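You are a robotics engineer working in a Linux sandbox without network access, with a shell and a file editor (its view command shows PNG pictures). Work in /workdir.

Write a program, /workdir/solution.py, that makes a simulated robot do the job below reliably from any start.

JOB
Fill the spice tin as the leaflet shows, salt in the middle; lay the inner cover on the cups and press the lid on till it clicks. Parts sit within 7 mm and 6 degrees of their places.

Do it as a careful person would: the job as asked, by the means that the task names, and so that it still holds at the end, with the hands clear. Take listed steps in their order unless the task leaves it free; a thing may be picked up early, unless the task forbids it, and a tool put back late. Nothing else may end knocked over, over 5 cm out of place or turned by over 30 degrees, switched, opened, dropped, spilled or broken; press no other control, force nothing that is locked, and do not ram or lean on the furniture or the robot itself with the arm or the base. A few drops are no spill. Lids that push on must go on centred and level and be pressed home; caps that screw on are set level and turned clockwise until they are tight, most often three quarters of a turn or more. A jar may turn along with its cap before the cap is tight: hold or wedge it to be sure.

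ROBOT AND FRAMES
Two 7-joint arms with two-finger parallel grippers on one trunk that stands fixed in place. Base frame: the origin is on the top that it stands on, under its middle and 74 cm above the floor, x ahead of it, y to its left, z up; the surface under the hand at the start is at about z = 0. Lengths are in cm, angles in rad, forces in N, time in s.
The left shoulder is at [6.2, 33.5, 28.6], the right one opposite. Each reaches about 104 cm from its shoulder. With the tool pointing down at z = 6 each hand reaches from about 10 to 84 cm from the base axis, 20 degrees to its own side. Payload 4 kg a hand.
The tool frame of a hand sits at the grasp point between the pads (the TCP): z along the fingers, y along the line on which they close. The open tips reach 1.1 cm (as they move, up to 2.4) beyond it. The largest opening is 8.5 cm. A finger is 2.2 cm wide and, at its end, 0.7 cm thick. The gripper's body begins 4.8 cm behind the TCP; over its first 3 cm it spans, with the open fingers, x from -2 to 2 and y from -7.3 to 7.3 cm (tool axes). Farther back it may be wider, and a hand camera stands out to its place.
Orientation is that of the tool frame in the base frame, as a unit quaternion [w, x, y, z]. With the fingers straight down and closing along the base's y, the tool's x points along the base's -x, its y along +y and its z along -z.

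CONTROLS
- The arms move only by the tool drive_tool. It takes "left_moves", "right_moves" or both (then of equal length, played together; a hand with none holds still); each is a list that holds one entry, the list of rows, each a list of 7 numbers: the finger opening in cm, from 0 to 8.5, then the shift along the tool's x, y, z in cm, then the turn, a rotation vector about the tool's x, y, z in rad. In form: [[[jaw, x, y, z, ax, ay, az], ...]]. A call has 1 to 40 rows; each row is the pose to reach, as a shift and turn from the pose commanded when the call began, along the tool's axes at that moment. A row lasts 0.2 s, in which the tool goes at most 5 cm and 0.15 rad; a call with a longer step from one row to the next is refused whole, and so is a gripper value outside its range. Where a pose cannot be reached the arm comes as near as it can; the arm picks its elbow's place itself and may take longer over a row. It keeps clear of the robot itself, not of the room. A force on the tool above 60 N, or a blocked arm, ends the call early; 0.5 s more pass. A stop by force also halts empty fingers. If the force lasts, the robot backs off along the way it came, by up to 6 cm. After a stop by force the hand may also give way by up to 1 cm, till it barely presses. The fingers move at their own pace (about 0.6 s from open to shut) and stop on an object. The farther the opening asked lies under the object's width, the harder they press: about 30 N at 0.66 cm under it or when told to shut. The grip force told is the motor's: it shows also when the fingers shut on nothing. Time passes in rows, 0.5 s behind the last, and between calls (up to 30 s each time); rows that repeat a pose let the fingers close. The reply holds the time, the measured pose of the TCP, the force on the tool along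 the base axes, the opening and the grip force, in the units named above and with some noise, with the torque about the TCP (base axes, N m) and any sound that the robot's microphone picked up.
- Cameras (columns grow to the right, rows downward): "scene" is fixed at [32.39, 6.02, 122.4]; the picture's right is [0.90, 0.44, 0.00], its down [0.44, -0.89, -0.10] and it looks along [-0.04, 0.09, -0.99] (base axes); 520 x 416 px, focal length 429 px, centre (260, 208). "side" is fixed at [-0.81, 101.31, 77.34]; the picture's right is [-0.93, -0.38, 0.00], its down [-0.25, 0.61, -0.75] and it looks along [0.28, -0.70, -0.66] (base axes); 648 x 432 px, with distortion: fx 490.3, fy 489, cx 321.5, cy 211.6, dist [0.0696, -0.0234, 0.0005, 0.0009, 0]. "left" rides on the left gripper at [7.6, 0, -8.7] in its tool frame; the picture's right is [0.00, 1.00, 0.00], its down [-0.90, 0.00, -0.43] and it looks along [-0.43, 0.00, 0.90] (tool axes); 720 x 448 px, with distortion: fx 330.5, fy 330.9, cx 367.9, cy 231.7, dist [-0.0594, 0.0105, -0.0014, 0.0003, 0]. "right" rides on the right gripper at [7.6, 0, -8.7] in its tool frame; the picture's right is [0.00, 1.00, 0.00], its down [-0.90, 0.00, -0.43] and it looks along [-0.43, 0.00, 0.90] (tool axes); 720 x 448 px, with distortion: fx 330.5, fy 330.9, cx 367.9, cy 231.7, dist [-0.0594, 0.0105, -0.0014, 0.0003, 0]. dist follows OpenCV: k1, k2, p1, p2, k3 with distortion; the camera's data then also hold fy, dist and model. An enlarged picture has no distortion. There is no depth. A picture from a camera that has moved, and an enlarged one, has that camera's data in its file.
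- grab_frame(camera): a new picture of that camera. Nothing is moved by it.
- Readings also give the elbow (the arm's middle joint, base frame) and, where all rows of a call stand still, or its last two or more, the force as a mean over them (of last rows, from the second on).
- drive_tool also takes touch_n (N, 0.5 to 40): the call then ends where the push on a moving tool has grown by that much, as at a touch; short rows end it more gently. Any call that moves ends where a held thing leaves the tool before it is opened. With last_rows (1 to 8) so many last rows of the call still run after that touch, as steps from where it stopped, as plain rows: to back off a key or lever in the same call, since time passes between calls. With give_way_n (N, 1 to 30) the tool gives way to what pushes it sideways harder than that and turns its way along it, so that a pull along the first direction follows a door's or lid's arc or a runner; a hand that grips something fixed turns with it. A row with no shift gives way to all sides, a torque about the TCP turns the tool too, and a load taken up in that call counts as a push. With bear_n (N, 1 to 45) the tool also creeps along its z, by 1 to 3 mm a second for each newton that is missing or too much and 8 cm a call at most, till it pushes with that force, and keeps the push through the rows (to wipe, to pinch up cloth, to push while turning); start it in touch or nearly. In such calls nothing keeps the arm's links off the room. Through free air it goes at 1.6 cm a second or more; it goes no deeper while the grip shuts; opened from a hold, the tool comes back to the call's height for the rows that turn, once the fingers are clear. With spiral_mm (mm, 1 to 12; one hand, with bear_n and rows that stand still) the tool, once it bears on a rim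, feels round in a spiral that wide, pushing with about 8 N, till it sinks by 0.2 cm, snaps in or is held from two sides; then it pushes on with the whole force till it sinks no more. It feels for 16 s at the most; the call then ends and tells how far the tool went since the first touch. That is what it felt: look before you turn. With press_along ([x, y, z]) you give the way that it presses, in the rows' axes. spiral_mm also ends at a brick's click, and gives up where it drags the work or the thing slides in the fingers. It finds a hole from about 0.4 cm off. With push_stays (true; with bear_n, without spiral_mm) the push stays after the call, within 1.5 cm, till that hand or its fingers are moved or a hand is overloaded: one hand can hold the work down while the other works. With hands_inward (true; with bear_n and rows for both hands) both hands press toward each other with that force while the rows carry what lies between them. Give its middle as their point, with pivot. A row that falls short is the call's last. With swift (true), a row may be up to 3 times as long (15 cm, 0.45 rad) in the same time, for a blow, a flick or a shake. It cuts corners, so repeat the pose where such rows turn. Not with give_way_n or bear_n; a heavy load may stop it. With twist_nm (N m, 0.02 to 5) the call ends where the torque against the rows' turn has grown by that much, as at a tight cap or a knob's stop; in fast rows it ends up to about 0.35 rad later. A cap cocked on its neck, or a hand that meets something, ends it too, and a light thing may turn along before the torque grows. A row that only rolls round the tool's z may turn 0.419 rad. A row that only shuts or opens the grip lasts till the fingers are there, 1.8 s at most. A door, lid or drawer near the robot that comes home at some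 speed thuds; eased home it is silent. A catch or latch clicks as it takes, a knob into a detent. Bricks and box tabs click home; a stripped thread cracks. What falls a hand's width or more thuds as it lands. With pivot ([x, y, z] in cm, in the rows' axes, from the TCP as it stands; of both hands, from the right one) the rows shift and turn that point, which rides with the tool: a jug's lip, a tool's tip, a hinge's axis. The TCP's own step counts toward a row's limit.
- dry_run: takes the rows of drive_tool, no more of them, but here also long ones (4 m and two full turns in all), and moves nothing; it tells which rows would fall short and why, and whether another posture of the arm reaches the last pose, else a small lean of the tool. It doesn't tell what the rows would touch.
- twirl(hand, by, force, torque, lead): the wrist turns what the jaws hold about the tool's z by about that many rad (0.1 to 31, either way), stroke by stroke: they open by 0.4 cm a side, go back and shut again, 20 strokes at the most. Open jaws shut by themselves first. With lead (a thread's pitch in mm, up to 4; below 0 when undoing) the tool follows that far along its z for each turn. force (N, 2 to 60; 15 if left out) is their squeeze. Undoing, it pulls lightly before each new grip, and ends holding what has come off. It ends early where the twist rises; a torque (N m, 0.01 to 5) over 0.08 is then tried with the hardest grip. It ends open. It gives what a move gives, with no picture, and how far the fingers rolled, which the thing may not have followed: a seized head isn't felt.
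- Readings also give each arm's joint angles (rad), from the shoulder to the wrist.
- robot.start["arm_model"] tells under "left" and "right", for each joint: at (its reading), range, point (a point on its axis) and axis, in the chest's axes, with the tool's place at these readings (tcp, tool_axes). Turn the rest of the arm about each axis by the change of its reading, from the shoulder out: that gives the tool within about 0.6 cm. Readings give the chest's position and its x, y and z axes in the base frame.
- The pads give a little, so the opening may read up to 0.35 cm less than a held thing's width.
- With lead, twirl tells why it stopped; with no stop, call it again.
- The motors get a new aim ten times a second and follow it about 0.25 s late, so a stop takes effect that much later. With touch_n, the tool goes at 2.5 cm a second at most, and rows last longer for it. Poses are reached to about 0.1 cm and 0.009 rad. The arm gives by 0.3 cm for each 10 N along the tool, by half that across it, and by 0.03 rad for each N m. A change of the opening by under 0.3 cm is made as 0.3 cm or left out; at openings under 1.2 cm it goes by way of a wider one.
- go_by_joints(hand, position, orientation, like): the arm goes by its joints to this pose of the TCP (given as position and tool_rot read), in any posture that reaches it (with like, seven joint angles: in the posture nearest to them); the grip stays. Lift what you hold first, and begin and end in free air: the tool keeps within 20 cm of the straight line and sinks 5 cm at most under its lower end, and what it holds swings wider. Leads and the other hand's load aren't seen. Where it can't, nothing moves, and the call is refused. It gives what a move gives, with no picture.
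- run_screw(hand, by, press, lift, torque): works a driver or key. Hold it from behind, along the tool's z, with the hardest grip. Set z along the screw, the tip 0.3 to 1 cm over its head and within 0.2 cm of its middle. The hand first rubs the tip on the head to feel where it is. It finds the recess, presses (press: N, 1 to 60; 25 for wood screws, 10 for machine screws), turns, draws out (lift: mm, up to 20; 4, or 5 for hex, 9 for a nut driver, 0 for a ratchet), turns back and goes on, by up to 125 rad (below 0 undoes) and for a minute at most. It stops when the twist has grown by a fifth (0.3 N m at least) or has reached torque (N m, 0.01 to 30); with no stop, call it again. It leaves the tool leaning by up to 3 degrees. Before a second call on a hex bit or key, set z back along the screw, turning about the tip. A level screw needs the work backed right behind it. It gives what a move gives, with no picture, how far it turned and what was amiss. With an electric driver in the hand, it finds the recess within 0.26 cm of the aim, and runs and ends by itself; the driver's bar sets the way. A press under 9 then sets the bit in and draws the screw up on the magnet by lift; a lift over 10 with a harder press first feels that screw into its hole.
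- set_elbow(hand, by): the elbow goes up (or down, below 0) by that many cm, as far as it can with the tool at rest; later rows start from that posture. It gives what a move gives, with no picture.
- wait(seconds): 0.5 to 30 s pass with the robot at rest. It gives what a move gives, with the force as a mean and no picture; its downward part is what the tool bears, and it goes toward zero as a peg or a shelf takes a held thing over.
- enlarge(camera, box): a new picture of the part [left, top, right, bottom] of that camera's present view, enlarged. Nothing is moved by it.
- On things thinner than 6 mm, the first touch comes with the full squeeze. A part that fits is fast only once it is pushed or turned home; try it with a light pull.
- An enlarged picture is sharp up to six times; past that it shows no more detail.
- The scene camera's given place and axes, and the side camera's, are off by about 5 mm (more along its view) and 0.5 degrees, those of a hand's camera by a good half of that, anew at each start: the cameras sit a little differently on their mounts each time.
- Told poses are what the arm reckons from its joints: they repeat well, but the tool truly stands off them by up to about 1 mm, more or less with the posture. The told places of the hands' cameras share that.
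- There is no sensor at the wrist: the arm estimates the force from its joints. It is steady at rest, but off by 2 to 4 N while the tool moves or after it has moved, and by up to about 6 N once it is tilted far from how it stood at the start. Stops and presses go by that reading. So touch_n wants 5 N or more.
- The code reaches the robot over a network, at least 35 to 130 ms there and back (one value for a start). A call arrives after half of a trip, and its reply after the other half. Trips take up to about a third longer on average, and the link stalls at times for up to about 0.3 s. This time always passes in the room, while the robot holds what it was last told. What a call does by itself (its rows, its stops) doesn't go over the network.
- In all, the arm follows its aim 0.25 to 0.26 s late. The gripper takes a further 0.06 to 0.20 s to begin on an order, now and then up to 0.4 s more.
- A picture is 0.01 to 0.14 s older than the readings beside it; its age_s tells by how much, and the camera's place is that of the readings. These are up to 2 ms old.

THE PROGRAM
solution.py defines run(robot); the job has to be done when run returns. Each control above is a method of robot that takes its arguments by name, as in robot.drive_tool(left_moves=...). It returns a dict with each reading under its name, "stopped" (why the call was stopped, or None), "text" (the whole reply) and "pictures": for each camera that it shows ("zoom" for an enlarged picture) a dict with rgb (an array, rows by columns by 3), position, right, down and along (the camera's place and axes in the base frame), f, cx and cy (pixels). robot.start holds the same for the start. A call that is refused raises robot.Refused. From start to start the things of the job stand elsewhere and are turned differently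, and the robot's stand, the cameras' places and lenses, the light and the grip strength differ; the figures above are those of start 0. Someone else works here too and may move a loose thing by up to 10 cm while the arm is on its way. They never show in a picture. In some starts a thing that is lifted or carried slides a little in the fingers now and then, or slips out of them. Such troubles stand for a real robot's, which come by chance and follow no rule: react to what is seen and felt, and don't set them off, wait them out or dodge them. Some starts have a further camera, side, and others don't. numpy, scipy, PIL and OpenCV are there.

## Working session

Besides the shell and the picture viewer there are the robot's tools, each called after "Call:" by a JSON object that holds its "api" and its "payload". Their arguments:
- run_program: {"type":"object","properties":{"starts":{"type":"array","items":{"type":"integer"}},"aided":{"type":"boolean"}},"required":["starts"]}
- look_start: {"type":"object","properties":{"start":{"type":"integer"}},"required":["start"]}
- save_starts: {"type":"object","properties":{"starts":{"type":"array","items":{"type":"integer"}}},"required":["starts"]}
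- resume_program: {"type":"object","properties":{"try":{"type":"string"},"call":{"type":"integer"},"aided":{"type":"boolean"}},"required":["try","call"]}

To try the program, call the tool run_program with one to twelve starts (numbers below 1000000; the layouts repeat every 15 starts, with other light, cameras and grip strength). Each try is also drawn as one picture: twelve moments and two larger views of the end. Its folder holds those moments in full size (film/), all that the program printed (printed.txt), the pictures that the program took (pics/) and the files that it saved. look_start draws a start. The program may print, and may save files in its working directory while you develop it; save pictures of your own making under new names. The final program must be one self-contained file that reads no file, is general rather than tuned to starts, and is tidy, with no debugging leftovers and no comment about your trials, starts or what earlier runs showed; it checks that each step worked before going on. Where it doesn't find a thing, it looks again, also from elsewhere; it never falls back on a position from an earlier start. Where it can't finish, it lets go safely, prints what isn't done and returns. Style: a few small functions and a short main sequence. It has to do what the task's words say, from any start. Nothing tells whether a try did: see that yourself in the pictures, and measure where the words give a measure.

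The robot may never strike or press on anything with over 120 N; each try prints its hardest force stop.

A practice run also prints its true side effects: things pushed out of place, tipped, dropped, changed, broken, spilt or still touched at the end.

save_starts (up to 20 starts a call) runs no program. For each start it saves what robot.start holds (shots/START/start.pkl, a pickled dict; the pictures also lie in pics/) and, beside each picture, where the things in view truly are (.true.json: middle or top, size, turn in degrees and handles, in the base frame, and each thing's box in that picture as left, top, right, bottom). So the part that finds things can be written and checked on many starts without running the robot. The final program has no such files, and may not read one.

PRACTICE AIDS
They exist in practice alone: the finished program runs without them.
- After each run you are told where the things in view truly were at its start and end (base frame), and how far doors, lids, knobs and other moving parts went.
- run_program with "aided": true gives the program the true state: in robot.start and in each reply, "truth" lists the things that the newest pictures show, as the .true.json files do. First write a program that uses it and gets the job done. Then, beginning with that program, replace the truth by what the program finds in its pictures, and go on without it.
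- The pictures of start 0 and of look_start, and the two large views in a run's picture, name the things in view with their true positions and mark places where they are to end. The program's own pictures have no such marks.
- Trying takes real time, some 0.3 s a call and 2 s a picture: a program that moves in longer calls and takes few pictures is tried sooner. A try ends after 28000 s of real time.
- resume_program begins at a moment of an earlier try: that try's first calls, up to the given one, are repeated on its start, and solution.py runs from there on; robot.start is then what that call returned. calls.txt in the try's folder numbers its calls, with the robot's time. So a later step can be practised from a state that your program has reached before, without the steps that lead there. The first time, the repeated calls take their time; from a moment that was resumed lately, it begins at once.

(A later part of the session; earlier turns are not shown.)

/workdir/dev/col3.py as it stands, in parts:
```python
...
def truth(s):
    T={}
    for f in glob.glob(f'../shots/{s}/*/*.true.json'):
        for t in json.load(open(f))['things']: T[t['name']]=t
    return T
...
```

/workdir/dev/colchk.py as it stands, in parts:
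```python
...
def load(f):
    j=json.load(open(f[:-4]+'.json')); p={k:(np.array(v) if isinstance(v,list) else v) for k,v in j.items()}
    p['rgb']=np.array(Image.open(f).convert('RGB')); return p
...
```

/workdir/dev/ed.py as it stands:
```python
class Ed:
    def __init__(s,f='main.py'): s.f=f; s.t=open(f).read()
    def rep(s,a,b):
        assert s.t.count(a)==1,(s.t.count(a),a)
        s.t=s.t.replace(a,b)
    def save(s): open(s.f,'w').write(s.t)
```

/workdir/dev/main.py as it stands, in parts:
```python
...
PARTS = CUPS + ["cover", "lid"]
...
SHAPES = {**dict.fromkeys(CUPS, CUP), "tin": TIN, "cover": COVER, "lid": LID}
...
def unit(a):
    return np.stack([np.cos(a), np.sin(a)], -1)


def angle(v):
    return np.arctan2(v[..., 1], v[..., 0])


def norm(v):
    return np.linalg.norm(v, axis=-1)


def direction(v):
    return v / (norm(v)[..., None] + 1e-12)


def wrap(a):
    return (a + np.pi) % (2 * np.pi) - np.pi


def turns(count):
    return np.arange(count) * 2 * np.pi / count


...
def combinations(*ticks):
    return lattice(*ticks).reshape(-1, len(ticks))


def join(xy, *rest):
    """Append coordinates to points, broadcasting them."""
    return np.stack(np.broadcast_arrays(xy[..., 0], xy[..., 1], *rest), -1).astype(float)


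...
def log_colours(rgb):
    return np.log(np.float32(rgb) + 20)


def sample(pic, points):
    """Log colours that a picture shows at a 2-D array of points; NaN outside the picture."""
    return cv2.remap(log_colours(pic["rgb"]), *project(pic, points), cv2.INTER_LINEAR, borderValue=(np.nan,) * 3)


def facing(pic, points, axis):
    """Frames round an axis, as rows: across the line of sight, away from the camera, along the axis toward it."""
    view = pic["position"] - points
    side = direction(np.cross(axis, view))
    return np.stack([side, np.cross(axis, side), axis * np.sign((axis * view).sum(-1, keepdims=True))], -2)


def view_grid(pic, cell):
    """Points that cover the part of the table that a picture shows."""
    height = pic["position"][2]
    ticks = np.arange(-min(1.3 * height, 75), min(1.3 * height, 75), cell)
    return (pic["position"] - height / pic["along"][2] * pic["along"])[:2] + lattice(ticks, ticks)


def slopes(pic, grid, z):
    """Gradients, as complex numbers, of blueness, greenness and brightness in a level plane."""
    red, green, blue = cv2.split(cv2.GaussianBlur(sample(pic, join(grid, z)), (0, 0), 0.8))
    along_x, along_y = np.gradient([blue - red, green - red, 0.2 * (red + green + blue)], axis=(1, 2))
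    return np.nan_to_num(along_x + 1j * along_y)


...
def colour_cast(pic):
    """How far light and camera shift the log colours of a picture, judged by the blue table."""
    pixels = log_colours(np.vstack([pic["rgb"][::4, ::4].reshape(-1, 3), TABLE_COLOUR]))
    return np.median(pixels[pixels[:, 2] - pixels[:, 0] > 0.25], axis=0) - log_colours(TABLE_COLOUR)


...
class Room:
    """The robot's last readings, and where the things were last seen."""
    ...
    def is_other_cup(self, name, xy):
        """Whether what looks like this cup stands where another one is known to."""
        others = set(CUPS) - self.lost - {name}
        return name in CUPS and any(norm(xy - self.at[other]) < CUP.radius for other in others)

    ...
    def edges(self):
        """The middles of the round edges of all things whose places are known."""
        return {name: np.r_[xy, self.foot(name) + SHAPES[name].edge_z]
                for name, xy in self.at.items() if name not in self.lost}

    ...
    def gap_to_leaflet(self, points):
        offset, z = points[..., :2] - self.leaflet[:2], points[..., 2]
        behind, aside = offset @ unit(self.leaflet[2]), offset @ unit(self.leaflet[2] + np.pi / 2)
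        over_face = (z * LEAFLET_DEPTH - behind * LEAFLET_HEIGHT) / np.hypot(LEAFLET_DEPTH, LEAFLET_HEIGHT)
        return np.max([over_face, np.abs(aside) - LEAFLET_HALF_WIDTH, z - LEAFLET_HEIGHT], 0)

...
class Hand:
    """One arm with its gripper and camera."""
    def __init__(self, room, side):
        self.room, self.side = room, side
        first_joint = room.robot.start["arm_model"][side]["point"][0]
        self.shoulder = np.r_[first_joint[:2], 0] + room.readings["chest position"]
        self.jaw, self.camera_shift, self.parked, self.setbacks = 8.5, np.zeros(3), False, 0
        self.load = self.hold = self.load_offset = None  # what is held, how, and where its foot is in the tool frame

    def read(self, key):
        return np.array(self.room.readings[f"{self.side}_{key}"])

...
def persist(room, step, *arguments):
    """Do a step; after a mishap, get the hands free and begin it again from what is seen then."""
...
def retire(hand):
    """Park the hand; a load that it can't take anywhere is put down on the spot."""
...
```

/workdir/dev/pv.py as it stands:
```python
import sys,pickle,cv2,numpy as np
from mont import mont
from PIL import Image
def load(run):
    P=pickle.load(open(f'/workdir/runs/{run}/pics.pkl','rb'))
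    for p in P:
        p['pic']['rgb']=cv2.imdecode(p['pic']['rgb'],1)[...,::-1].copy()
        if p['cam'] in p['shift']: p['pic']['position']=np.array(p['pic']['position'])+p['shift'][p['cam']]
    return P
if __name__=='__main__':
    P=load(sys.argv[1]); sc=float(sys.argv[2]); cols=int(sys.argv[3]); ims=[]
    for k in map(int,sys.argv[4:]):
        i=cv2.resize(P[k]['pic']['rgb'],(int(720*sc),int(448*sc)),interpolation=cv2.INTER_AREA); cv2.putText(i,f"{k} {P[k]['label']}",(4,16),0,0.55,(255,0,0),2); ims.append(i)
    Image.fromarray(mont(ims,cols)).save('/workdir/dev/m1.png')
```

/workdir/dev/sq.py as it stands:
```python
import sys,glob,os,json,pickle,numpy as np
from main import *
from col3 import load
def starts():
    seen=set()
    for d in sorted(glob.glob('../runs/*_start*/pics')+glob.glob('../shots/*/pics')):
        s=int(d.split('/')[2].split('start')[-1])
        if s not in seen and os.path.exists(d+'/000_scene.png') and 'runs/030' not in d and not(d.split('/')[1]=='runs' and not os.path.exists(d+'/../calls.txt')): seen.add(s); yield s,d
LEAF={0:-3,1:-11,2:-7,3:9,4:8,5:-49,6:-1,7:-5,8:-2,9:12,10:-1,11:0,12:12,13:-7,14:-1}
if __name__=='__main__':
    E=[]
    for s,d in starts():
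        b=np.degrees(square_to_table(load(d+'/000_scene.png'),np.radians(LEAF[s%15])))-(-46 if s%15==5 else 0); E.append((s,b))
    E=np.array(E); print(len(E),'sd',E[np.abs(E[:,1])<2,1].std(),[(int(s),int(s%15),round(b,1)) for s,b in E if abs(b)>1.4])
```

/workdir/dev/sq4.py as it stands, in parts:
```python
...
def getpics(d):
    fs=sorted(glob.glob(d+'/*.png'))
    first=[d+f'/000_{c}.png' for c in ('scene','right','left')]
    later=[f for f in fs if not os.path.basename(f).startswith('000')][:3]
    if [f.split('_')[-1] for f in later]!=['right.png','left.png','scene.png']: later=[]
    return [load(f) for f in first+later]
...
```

```bash
cd /workdir/dev; cp main.py main_v6.py; python3 - <<'EOF'
from ed import Ed
e=Ed()
e.rep('''    """How unlike each of these colours the inside of a cup's mouth is; hue counts for more than brightness."""
    disc = np.linspace(0.5, 2.1, 5)[:, None, None] * unit(turns(24))
    seen = sample(pic, mouth + disc @ facing(pic, mouth, axis)[:2]).reshape(-1, 3)
    offsets = seen[np.argsort(seen.sum(1))][40:108].mean(0) - colour_cast(pic) - log_colours(colours)
    return np.nan_to_num(np.hypot(norm(np.diff(offsets)), 0.25 * offsets.mean(1)), nan=1)
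''','''    """How unlike each of these colours the inside of a cup's mouth is; hue counts for more than brightness."""
    disc = np.linspace(0.5, 2.1, 5)[:, None, None] * unit(turns(24))
    seen = sample(pic, mouth + disc @ facing(pic, mouth, axis)[:2]).reshape(-1, 3)
    seen = seen[np.argsort(seen.sum(1))]
    offsets = seen[40:108].mean(0) - colour_cast(pic) - log_colours(colours)
    is_bottom = (seen[107] - seen[12]).mean() < 0.11  # evenly lit, where a mouth has shade
    return np.nan_to_num(np.hypot(norm(np.diff(offsets)), 0.25 * offsets.mean(1)) + is_bottom, nan=1)
''')
e.rep('''def square_to_table(pic, way):
    """The direction along the table's edges that is nearest to a given one."""
    slope = slopes(pic, view_grid(pic, 0.5), 0)[0]
    offsets = wrap(4 * (np.angle(slope) - way)) / 4
    votes, bounds = np.histogram(offsets, 180, (-np.pi / 4, np.pi / 4), weights=np.abs(slope) ** 2)
    votes = gaussian_filter1d(votes, 2, mode="wrap") * (np.abs(bounds[1:]) < 0.3)
    return way + bounds[votes.argmax():][:2].mean()
''','''def blue_borders(room, pic):
    """Where the table's blue ends, other than at the leaflet, as rows of x, y, contrast and direction."""
    grid = view_grid(pic, 0.5)
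    slope = slopes(pic, grid, 0)[0]
    borders = join(grid, np.abs(slope), np.angle(slope))[np.abs(slope) > 0.03]
    return borders[room.sight_past_leaflet(pic, join(borders, 0)) > 3]


def square_to_table(room, pics):
    """The direction near the leaflet's that is square to the table's long straight edges."""
    def straightness(way):
        weights = borders[:, 2] * np.cos(borders[:, 3] - way) ** 17
        votes = np.histogram(borders[:, :2] @ unit(way), 1500, (-150, 150), weights=weights)[0]
        return (gaussian_filter1d(votes, 3) ** 4).sum()
    borders = np.vstack([blue_borders(room, pic) for pic in pics])
    ways = room.leaflet[2] + np.arange(-0.4, 0.4, 0.004)
    return max(ways, key=lambda way: straightness(way) + straightness(way + np.pi / 2))
''')
e.rep('''square_to_table(pics[0], self.leaflet[2])''','''square_to_table(self, pics)''')
e.rep('''            sight = np.linspace(pic["position"], np.r_[xy, SHAPES[name].edge_z], 60)
            held = any(hand.load == name for hand in self.hands)
            if self.gap_to_leaflet(sight).min() > 0 and not held and not self.is_other_cup(name, xy):
''','''            drawn = self.sight_past_leaflet(pic, join(xy, SHAPES[name].edge_z)) <= 0
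            held = any(hand.load == name for hand in self.hands)
            if not (drawn or held or self.is_other_cup(name, xy)):
''')
e.rep('''    def gap_to_wall(self, points):''','''    def sight_past_leaflet(self, pic, points):
        """By how much a camera's lines of sight to points miss the leaflet."""
        return self.gap_to_leaflet(np.linspace(pic["position"], points, 60)).min(0)

    def gap_to_wall(self, points):''')
e.save()
EOF
cat > sq7.py <<'EOF'
from sq4 import *
import time
def job(a):
    s,d,leaf=a
    room=Room.__new__(Room); room.leaflet=leaf
    t=time.process_time(); b=square_to_table(room,getpics(d)[:3])
    return s,np.degrees(b),time.process_time()-t
if __name__=='__main__':
    with Pool(2) as P: R=np.array(P.map(job,pickle.load(open('leafs.pkl','rb'))))
    m=R[:,0]%15==5
    print(len(R),R[~m,1].mean(),R[~m,1].std(),np.abs(R[~m,1]).max(),R[m,1].mean(),R[m,1].std(),R[:,2].mean())
EOF
time python3 sq7.py; python3 - <<'EOF'
import json,glob
for f in glob.glob('../shots/5/pics/000_scene.true.json'):
    j=json.load(open(f))
    for t in j['things']: print({k:t[k] for k in t if k in('name','centre','yaw')})
    print([k for k in j])
EOF
awk 'length>120' main.py; python3 -m pyflakes main.py 2>&1 | head -3
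```

```text
159 -0.00409255567935421 0.3293986178973488 1.3750987083141106 -45.10685631350962 0.2737364541436499 0.7046672759685534
{'name': 'spice tin', 'centre': [23.7, 12.6, 3.7], 'yaw': -137.0}
{'name': 'salt cup', 'centre': [18.2, 35.0, 2.3], 'yaw': -118.0}
{'name': 'turmeric cup', 'centre': [2.3, 15.8, 2.3], 'yaw': -112.0}
{'name': 'chilli cup', 'centre': [36.0, 21.0, 2.3], 'yaw': -130.0}
{'name': 'coriander cup', 'centre': [9.6, 5.7, 2.3], 'yaw': -157.0}
{'name': 'mustard seed cup', 'centre': [41.1, 27.8, 2.3], 'yaw': -149.0}
{'name': 'fennel cup', 'centre': [27.6, 29.2, 2.3], 'yaw': -133.0}
{'name': 'cumin cup', 'centre': [-7.1, 9.3, 2.3], 'yaw': -126.0}
{'name': 'inner cover', 'centre': [52.2, 41.8, 1.0], 'yaw': -169.0}
{'name': 'window lid', 'centre': [-5.4, -19.2, 1.9], 'yaw': -140.0}
{'name': 'leaflet', 'centre': [46.1, -0.9, 13.3], 'yaw': -139.0}
['time_s', 'things']
python3.13: No module named pyflakes
real	0m58.659s
user	1m45.219s
sys	0m7.970s
```

```bash
cd /workdir/dev; python3 - <<'EOF'
from col3 import truth
for s in range(15):
    T=truth(s); print(s,'tin yaw',T['spice tin']['yaw'],'leaflet',T['leaflet']['yaw'],'cover',T.get('inner cover',{}).get('yaw'),'lid',T.get('window lid',{}).get('yaw'), [k for k in T['spice tin'] if k not in('name','centre','yaw','size','box','tilt','foot_top_z')])
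EOF
ls ../start0 ../start0/pics; ls ../runs | tail -20
```

```text
0 tin yaw -94.0 leaflet -93.0 cover -77.0 lid -109.0 []
1 tin yaw -88.0 leaflet -101.0 cover -83.0 lid -88.0 []
2 tin yaw -97.0 leaflet -97.0 cover -98.0 lid -98.0 []
3 tin yaw -83.0 leaflet -81.0 cover -98.0 lid -96.0 []
4 tin yaw -89.0 leaflet -82.0 cover -79.0 lid -91.0 []
5 tin yaw -137.0 leaflet -139.0 cover -169.0 lid -140.0 []
6 tin yaw -92.0 leaflet -91.0 cover -120.0 lid -63.0 []
7 tin yaw -92.0 leaflet -95.0 cover -101.0 lid -123.0 []
8 tin yaw -91.0 leaflet -92.0 cover -85.0 lid -86.0 []
9 tin yaw -92.0 leaflet -78.0 cover -89.0 lid -93.0 []
10 tin yaw -87.0 leaflet -91.0 cover -97.0 lid -82.0 []
11 tin yaw -87.0 leaflet -90.0 cover -88.0 lid -106.0 []
12 tin yaw -88.0 leaflet -78.0 cover -83.0 lid -83.0 []
13 tin yaw -91.0 leaflet -97.0 cover -88.0 lid -114.0 []
14 tin yaw -91.0 leaflet -91.0 cover -117.0 lid -88.0 []
../start0:
pics

../start0/pics:
000_left.json
000_left.png
000_right.json
000_right.png
000_scene.json
000_scene.png
000_side.json
000_side.png
033_start1013
036_start1013
036_start2031
037_start1013
038_start4000
038_start4001
038_start4002
038_start4003
038_start4004
038_start4005
038_start4006
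038_start4007
038_start4008
038_start4009
038_start4010
038_start4011
039_start4012
039_start4013
039_start4014
039_start4021
```

View /workdir/start0/pics/000_scene.png

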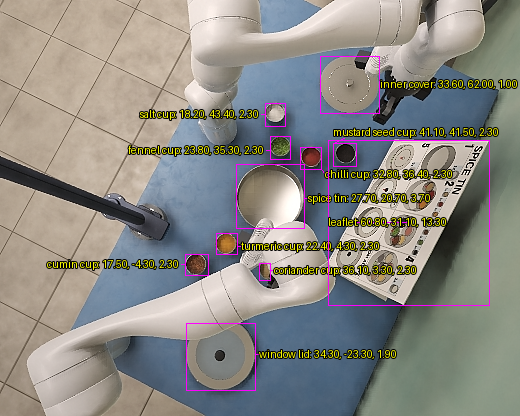

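```bash
cd /workdir/dev; ls; grep -l -i resume *.py; sed -n 685,695p ../runs/039_start4013/calls.txt | cut -c1-200; grep -n -E "CAL|PLACED" ../runs/039_start4013/log.txt
```

```text
__pycache__
a.txt
around.py
audit.py
b.txt
cases.pkl
col1.py
col2.py
col3.py
col4.py
col5.py
col6.py
colchk.py
cols.pkl
cols3.pkl
crop.py
det1.py
dets.pkl
drop.py
drop_stop.py
e1.py
e2.py
e3.py
e4.py
e5.py
ed.py
edges.pkl
elb.py
ends.pkl
ends.py
ev1.py
ev2.py
ev3.py
ev6.py
ev7.py
fit1.py
fits.pkl
flat.py
lay.py
leafs.pkl
lg.py
lg.sh
lib.py
lidchk.py
lies.pkl
lies.py
m.py
m1.png
m2.png
main.py
main_fallback.py
main_v1.py
main_v2.py
main_v3.py
main_v4.py
main_v5.py
main_v6.py
mapv.py
mchk.py
mm.py
mont.py
off.py
part1.py
part2.py
plan_all.py
plot.py
polar.py
pose3d.py
pose3e.py
probe1.py
proto.py
pv.py
raw.py
rooms.pkl
scenes1.png
scenes2.png
seq.py
slips.py
sq.py
sq2.py
sq3.npy
sq3.py
sq4.py
sq5.py
sq6.py
sq7.py
sqv.py
sqv2.py
t1.py
t10.py
t3d.py
t3e.py
t3f.py
t3g.py
t4.py
t5.py
t6.py
t7.py
t8.py
t9.py
tinmark.py
two.py
vis0.py
wrap.py
yaws.py
685 1400.1 s grab_frame
686 1400.5 s grab_frame
687 1402.3 s dry_run
688 1403.9 s drive_tool
689 1404.0 s grab_frame
690 1404.8 s dry_run
691 1409.6 s drive_tool
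692 1409.7 s grab_frame
693 1412.7 s set_elbow
694 1413.0 s dry_run
695 1417.8 s drive_tool
17:  40.9 CAL right [-0.33  0.09  0.33]
28:  60.0 CAL left [ 0.08 -0.17 -0.54]
144: 303.7 PLACED coriander seen [-0.11 -0.07] true [-0.07  0.05]
260: 536.3 PLACED chilli seen [-0.01  0.12] true [0.   0.19]
379: 768.5 PLACED turmeric seen [-0.    0.09] true [0.07 0.14]
509:1018.8 PLACED cumin seen [ 0.1  -0.09] true [ 0.17 -0.05]
592:1128.4 PLACED fennel seen [0.11 0.02] true [0.1  0.01]
708:1285.9 PLACED mustard seen [-0.09 -0.02] true [-0.07  0.06]
```

Call:
{"api": "save_starts", "payload": {"starts": [4013]}}

```text
shots/4013: start.pkl, pics/000_scene.true.json, pics/000_right.true.json, pics/000_left.true.json, pics/000_side.true.json
```

```bash
cd /workdir/dev; sed -n 745,796p ../runs/039_start4013/log.txt | cut -c1-150; awk '$2>1365 && $2<1390' ../runs/039_start4013/calls.txt
```

```text
1333.6 #642 set_into_tin left [30.65 24.4  14.42 -0.31 -0.  ] w 4.72 gf 0.1 F [ 0.   0.8 -1.9] q [ 0.7  0.2  0.4  2.3 -0.1  0.7  0.1] el -2 
1333.6 TROUBLE set_into_tin the salt is not in the fingers
1333.6 #643 pic 168 scene find
1337.7 #645 search_at<find left [35.58 38.59 17.   -0.26  0.  ] w 8.52 gf 0.1 F [-1.1 -1.2 -2.1] q [ 0.3  0.2  0.6  2.2 -0.2  0.8  0.6] el -3 
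1337.7 #646 pic 169 left search_at<find
1337.7    FIT search_at<find salt [30.18 39.57] dr -0.31 q 0.93 moved 0.28 err [-0.02 -0.13]
1337.7    FIT search_at<find salt [30.18 39.57] dr -0.31 q 0.93 moved 0.50 err [-0.02 -0.13]
1343.4 #648 search_at<find left [29.27 44.65 17.02  1.84 -0.  ] w 8.52 gf 0.1 F [ 1.  -0.9 -1.2] q [ 0.5  0.1  1.1  2.3 -0.2  0.8 -1.2] el -4 
1343.4 #649 pic 170 left search_at<find
1343.4    FIT search_at<find salt [30.16 39.79] dr -0.08 q 0.75 moved 0.06 err [-0.04  0.09]
1349.5 #651 inspect left [31.3  19.31 16.99 -0.53  0.  ] w 8.52 gf 0.1 F [-0.7  1.6 -1. ] q [ 0.9  0.2  0.5  2.2 -0.1  0.8  0.2] el -2 
1349.5 #652 pic 171 left inspect
1349.5    FIT inspect tin [31.36 19.35] dr -0.01 q 0.90 moved 0.13 err [-0.04 -0.05]
1349.5    FIT inspect coriander [34.45 24.42] dr 0.00 q 0.98 moved 0.02 err [-0.05 -0.08]
1349.5    FIT inspect chilli [37.31 19.46] dr -0.02 q 0.99 moved 0.02 err [-0.09 -0.14]
1349.5    FIT inspect turmeric [34.34 14.19] dr -0.01 q 0.99 moved 0.02 err [-0.06 -0.11]
1349.5    FIT inspect cumin [28.37 14.14] dr 0.01 q 0.99 moved 0.01 err [-0.03 -0.06]
1349.5    FIT inspect fennel [25.45 19.44] dr 0.01 q 0.99 moved 0.01 err [-0.05 -0.06]
1349.5    FIT inspect mustard [28.34 24.56] dr -0.00 q 1.00 moved 0.01 err [-0.06 -0.14]
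1353.7 #654 pick_up left [30.04 39.81 14.46  0.26  0.  ] w 7.51 gf 0.0 F [ 1.3 -1.9 -2.3] q [ 0.4  0.2  0.8  2.4 -0.2  0.7  0.3] el -4 
1353.7 #655 pic 172 left pick_up
1353.7    FIT pick_up salt [30.18 39.55] dr -0.32 q 0.90 moved 0.14 err [-0.02 -0.15]
1353.7 TROUBLE pick_up the salt is not where it was
1353.7 #656 pic 173 scene find
1357.6 #658 search_at<find left [35.47 41.08 17.01  0.26 -0.  ] w 8.52 gf 0.0 F [-0.9 -0.8 -1.5] q [ 0.4  0.2  0.8  2.2 -0.2  0.8  0.3] el -6 
1357.6 #659 pic 174 left search_at<find
1357.6    FIT search_at<find salt [30.19 39.57] dr -0.32 q 0.94 moved 0.27 err [-0.01 -0.13]
1357.6    FIT search_at<find salt [30.19 39.56] dr -0.32 q 0.94 moved 0.50 err [-0.01 -0.14]
1363.3 #661 search_at<find left [27.08 43.39 17.04  2.35  0.  ] w 8.52 gf 0.1 F [ 1.4 -1.2 -1. ] q [ 1.   0.1  1.6  2.4 -0.1  0.8 -1.7] el -4 
1363.3 #662 pic 175 left search_at<find
1363.3    FIT search_at<find salt [30.04 39.72] dr -0.09 q 0.70 moved 0.06 err [-0.16  0.02]
1369.0 #664 pick_up left [30.09 39.64 14.46  0.26  0.01] w 7.51 gf 0.2 F [-1.2 -0.3 -0.3] q [ 0.4  0.2  0.8  2.4 -0.2  0.7  0.3] el -4 
1369.0 #665 pic 176 left pick_up
1369.0    FIT pick_up salt [30.18 39.58] dr -0.32 q 0.90 moved 0.14 err [-0.02 -0.12]
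1369.0 TROUBLE pick_up the salt is not where it was
1369.0 #666 pic 177 scene find
1373.2 #668 search_at<find left [35.38 41.17 17.05  0.26 -0.  ] w 8.52 gf 0.1 F [-0.4  0.4 -2. ] q [ 0.4  0.2  0.9  2.2 -0.2  0.8  0.3] el -6 
1373.2 #669 pic 178 left search_at<find
1373.2    FIT search_at<find salt [30.18 39.55] dr -0.32 q 0.95 moved 0.23 err [-0.02 -0.15]
1373.2    FIT search_at<find salt [30.19 39.55] dr -0.32 q 0.95 moved 0.51 err [-0.01 -0.15]
1378.8 #671 search_at<find left [27.05 43.35 16.9   2.36  0.01] w 8.52 gf 0.0 F [ 2.  -1.3 -1.7] q [ 1.   0.2  1.7  2.4 -0.3  0.8 -1.5] el -9 
1378.8 #672 pic 179 left search_at<find
1378.8    FIT search_at<find salt [30.06 39.7 ] dr -0.09 q 0.73 moved 0.10 err [-0.14 -0.  ]
1384.6 #674 pick_up left [30.05 39.74 14.52  0.26  0.01] w 7.51 gf 0.1 F [-0.6  1.4 -0.2] q [ 0.5  0.2  0.9  2.4 -0.2  0.7  0.3] el -5 
1384.6 #675 pic 180 left pick_up
1384.6    FIT pick_up salt [30.2  39.57] dr -0.32 q 0.90 moved 0.25 err [-0.   -0.13]
1384.6 TROUBLE pick_up the salt is not where it was
1384.6 #676 pic 181 scene find
1388.5 #678 search_at<find left [35.48 41.07 17.03  0.26  0.  ] w 8.52 gf 0.1 F [-1.8 -0.4 -3.4] q [ 0.5  0.2  0.9  2.2 -0.3  0.8  0.3] el -6 
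1388.5 #679 pic 182 left search_at<find
1388.5    FIT search_at<find salt [30.19 39.53] dr -0.33 q 0.95 moved 0.26 err [-0.01 -0.17]
1388.5    FIT search_at<find salt [30.2  39.53] dr -0.33 q 0.95 moved 0.51 err [-0.   -0.17]
664 1369.0 s drive_tool
665 1369.1 s grab_frame
666 1369.6 s grab_frame
667 1371.6 s dry_run
668 1373.2 s drive_tool
669 1373.3 s grab_frame
670 1374.0 s dry_run
671 1378.8 s drive_tool
672 1379.0 s grab_frame
673 1379.8 s dry_run
674 1384.6 s drive_tool
675 1384.7 s grab_frame
676 1385.2 s grab_frame
677 1386.9 s dry_run
678 1388.5 s drive_tool
679 1388.6 s grab_frame
680 1389.4 s dry_run
```

```bash
cd /workdir/dev; python3 - <<'EOF'
import pickle,base64,zlib,cv2,numpy as np
st=pickle.load(open('../shots/4013/start.pkl','rb'))
print([k for k in st])
am=st['arm_model']
import json
def plain(x):
    if isinstance(x,dict): return {k:plain(v) for k,v in x.items()}
    if isinstance(x,(list,tuple,np.ndarray)): return [plain(v) for v in x]
    return x.item() if hasattr(x,'item') else x
open('res4013.py','w').write('''

_AM = %r
def _run(robot):
    robot.start["arm_model"] = _AM
    room = Room.__new__(Room)
    room.robot, room.readings = robot, dict(robot.start)
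    room.readings.update(robot.wait(seconds=0.5))
    room.hands = [Hand(room, "right"), Hand(room, "left")]
    room.leaflet, room.back = np.array([44.72, 23.58, -0.036]), 0.0
    A = dict(tin=[31.36, 19.35], coriander=[34.45, 24.42], chilli=[37.31, 19.46], turmeric=[34.34, 14.19], cumin=[28.37, 14.14], fennel=[25.45, 19.44], mustard=[28.34, 24.56], salt=[30.65, 24.4], cover=COV, lid=LIDP)
    room.at = {k: np.array(v) for k, v in A.items()}
    room.lost, room.fallen, room.tried, room.clicked, room.stirred = {"salt"}, {}, [], False, True
    room.free_spots = combinations(np.arange(10, 42, 2.), np.arange(-10, 50, 2.))
    room.hands[0].camera_shift += [-0.33, 0.09, 0.33]; room.hands[1].camera_shift += [0.08, -0.17, -0.54]; room.hands[0].parked = True
    try:
        for count in range(6, len(PARTS)):
            persist(room, assemble, room, PARTS[:count + 1])
    except Hopeless as reason:
        print(f"Not finished: {reason}.")
    for hand in room.hands:
        retire(hand)
'''%plain(am))
from col3 import truth
T=truth(4013); t=open('res4013.py').read().replace('COV',str(T['inner cover']['centre'][:2])).replace('LIDP',str(T['window lid']['centre'][:2])); open('res4013.py','w').write(t)
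EOF
cat main.py wrap.py res4013.py > ../solution.py; tail -22 ../solution.py | cut -c1-200
```

```text
['stopped', 'text', 'clock', 'left_position', 'left_tool_rot', 'left_wrist_force', 'left_wrist_torque', 'left_grip_width', 'left_finger_force', 'left_joint angles', 'left_elbow', 'right_position', 'right_tool_rot', 'right_wrist_force', 'right_wrist_torque', 'right_grip_width', 'right_finger_force', 'right_joint angles', 'right_elbow', 'chest position', 'chest axes', 'pictures', 'arm_model']


_AM = {'left': {'at': [0.04974, 0.20089, 0.54786, 1.67796, -0.10838, 1.29346, -2.62096], 'range': [[-3.05433, 3.05433], [-2.19911, 2.19911], [-3.05433, 3.05433], [0.03491, 2.53073], [-3.05433, 3.05433
def _run(robot):
    robot.start["arm_model"] = _AM
    room = Room.__new__(Room)
    room.robot, room.readings = robot, dict(robot.start)
    room.readings.update(robot.wait(seconds=0.5))
    room.hands = [Hand(room, "right"), Hand(room, "left")]
    room.leaflet, room.back = np.array([44.72, 23.58, -0.036]), 0.0
    A = dict(tin=[31.36, 19.35], coriander=[34.45, 24.42], chilli=[37.31, 19.46], turmeric=[34.34, 14.19], cumin=[28.37, 14.14], fennel=[25.45, 19.44], mustard=[28.34, 24.56], salt=[30.65, 24.4], cove
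    room.at = {k: np.array(v) for k, v in A.items()}
    room.lost, room.fallen, room.tried, room.clicked, room.stirred = {"salt"}, {}, [], False, True
    room.free_spots = combinations(np.arange(10, 42, 2.), np.arange(-10, 50, 2.))
    room.hands[0].camera_shift += [-0.33, 0.09, 0.33]; room.hands[1].camera_shift += [0.08, -0.17, -0.54]; room.hands[0].parked = True
    try:
        for count in range(6, len(PARTS)):
            persist(room, assemble, room, PARTS[:count + 1])
    except Hopeless as reason:
        print(f"Not finished: {reason}.")
    for hand in room.hands:
        retire(hand)
```

Call:
{"api": "resume_program", "payload": {"try": "039_start4013", "call": 642, "aided": true}}

```text
start 4013: the program ran to its end; ended at 1339 s after 5 calls; force stops 0; side effects: none; picture: runs/041_start4013/film.png
truly, at the start (base frame, cm): spice tin middle [31.2, 19.4, 3.7], turned -91.0 degrees; salt cup middle [21.8, 46.0, 2.3], turned -54.0 degrees; turmeric cup middle [12.3, 15.5, 2.3], turned -102.0 degrees; chilli cup middle [38.7, 39.0, 2.3], turned -86.0 degrees; coriander cup middle [32.6, 3.7, 2.3], turned -87.0 degrees; mustard seed cup middle [34.0, 46.8, 2.3], turned -95.0 degrees; fennel cup middle [18.6, 34.0, 2.3], turned -87.0 degrees; cumin cup middle [17.1, -2.3, 2.3], turned -127.0 degrees; inner cover middle [41.0, 60.8, 1.0], turned -85.0 degrees; window lid middle [41.7, -15.8, 1.9], turned -86.0 degrees; leaflet middle [54.1, 22.9, 13.3], turned -92.0 degrees
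truly, at the end (base frame, cm): spice tin middle [31.4, 19.4, 3.7], turned -91.0 degrees; salt cup middle [30.2, 39.7, 2.3], turned 119.0 degrees; turmeric cup middle [34.4, 14.3, 2.7], turned 165.0 degrees; chilli cup middle [37.4, 19.6, 2.7], turned -177.0 degrees; coriander cup middle [34.5, 24.5, 2.7], turned -17.0 degrees; mustard seed cup middle [28.4, 24.7, 2.7], turned 118.0 degrees; fennel cup middle [25.5, 19.5, 2.7], turned 18.0 degrees; cumin cup middle [28.4, 14.2, 2.7], turned -127.0 degrees; inner cover middle [41.0, 60.8, 1.0], turned -85.0 degrees; window lid middle [41.7, -15.8, 1.9], turned -86.0 degrees; leaflet middle [54.1, 22.9, 13.3], turned -92.0 degrees

events: ['GAVE UP'] dry 0 elbow 0
```

```bash
cd /workdir/dev; echo '_L["since"] = 1340' >> res4013.py; cat main.py wrap.py res4013.py > ../solution.py
```

```text
(no output)
```

Call:
{"api": "resume_program", "payload": {"try": "039_start4013", "call": 642, "aided": true}}

```text
start 4013: the program ran to its end; ended at 1675 s after 168 calls; force stops 0; side effects: none; picture: runs/042_start4013/film.png
truly, at the start (base frame, cm): spice tin middle [31.2, 19.4, 3.7], turned -91.0 degrees; salt cup middle [21.8, 46.0, 2.3], turned -54.0 degrees; turmeric cup middle [12.3, 15.5, 2.3], turned -102.0 degrees; chilli cup middle [38.7, 39.0, 2.3], turned -86.0 degrees; coriander cup middle [32.6, 3.7, 2.3], turned -87.0 degrees; mustard seed cup middle [34.0, 46.8, 2.3], turned -95.0 degrees; fennel cup middle [18.6, 34.0, 2.3], turned -87.0 degrees; cumin cup middle [17.1, -2.3, 2.3], turned -127.0 degrees; inner cover middle [41.0, 60.8, 1.0], turned -85.0 degrees; window lid middle [41.7, -15.8, 1.9], turned -86.0 degrees; leaflet middle [54.1, 22.9, 13.3], turned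 -92.0 degrees
truly, at the end (base frame, cm): spice tin middle [31.4, 19.5, 3.7], turned -91.0 degrees; salt cup middle [31.5, 19.5, 2.7], turned -39.0 degrees; turmeric cup middle [34.4, 14.3, 2.7], turned 165.0 degrees; chilli cup middle [37.4, 19.6, 2.7], turned -177.0 degrees; coriander cup middle [34.5, 24.6, 2.7], turned -17.0 degrees; mustard seed cup middle [28.4, 24.7, 2.7], turned 118.0 degrees; fennel cup middle [25.5, 19.5, 2.7], turned 18.0 degrees; cumin cup middle [28.4, 14.2, 2.7], turned -127.0 degrees; inner cover middle [31.5, 19.5, 5.9], turned -160.0 degrees; window lid middle [31.4, 19.5, 8.1], turned -56.0 degrees
events: ['1388s the salt is not where it was', '1425s RESCUE salt tilt 1 r 20 z 2', '1503s RESCUE salt tilt 88 r 22 z 3'] dry 0 elbow 2
```

```bash
cd /workdir/dev; python3 - <<'EOF'
import pickle
P=pickle.load(open('../runs/042_start4013/pics.pkl','rb'))
last=None
for k,p in enumerate(P):
    t=p['truth'].get('salt')
    if t and (t['centre'],t['tilt'])!=last: print(k,p['label'],round(p['clock']),t['centre'],t['tilt']); last=(t['centre'],t['tilt'])
EOF
cp main.py ../solution.py; cp main.py main_v7.py
```

```text
0 find 0 [30.2, 39.7, 2.3] 180
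14 find 1463 [32.9, 41.5, 2.9] 90
20 find 1543 [33.9, 40.2, 2.3] 0
25 pick_up 1565 [33.9, 40.1, 2.3] 0
26 pick_up 1567 [33.8, 40.2, 11.5] 0
27 set_into_tin 1570 [31.4, 19.3, 11.6] 1
28 inspect 1583 [31.4, 19.5, 2.7] 0
42 inspect 1670 [31.5, 19.5, 2.7] 0
```

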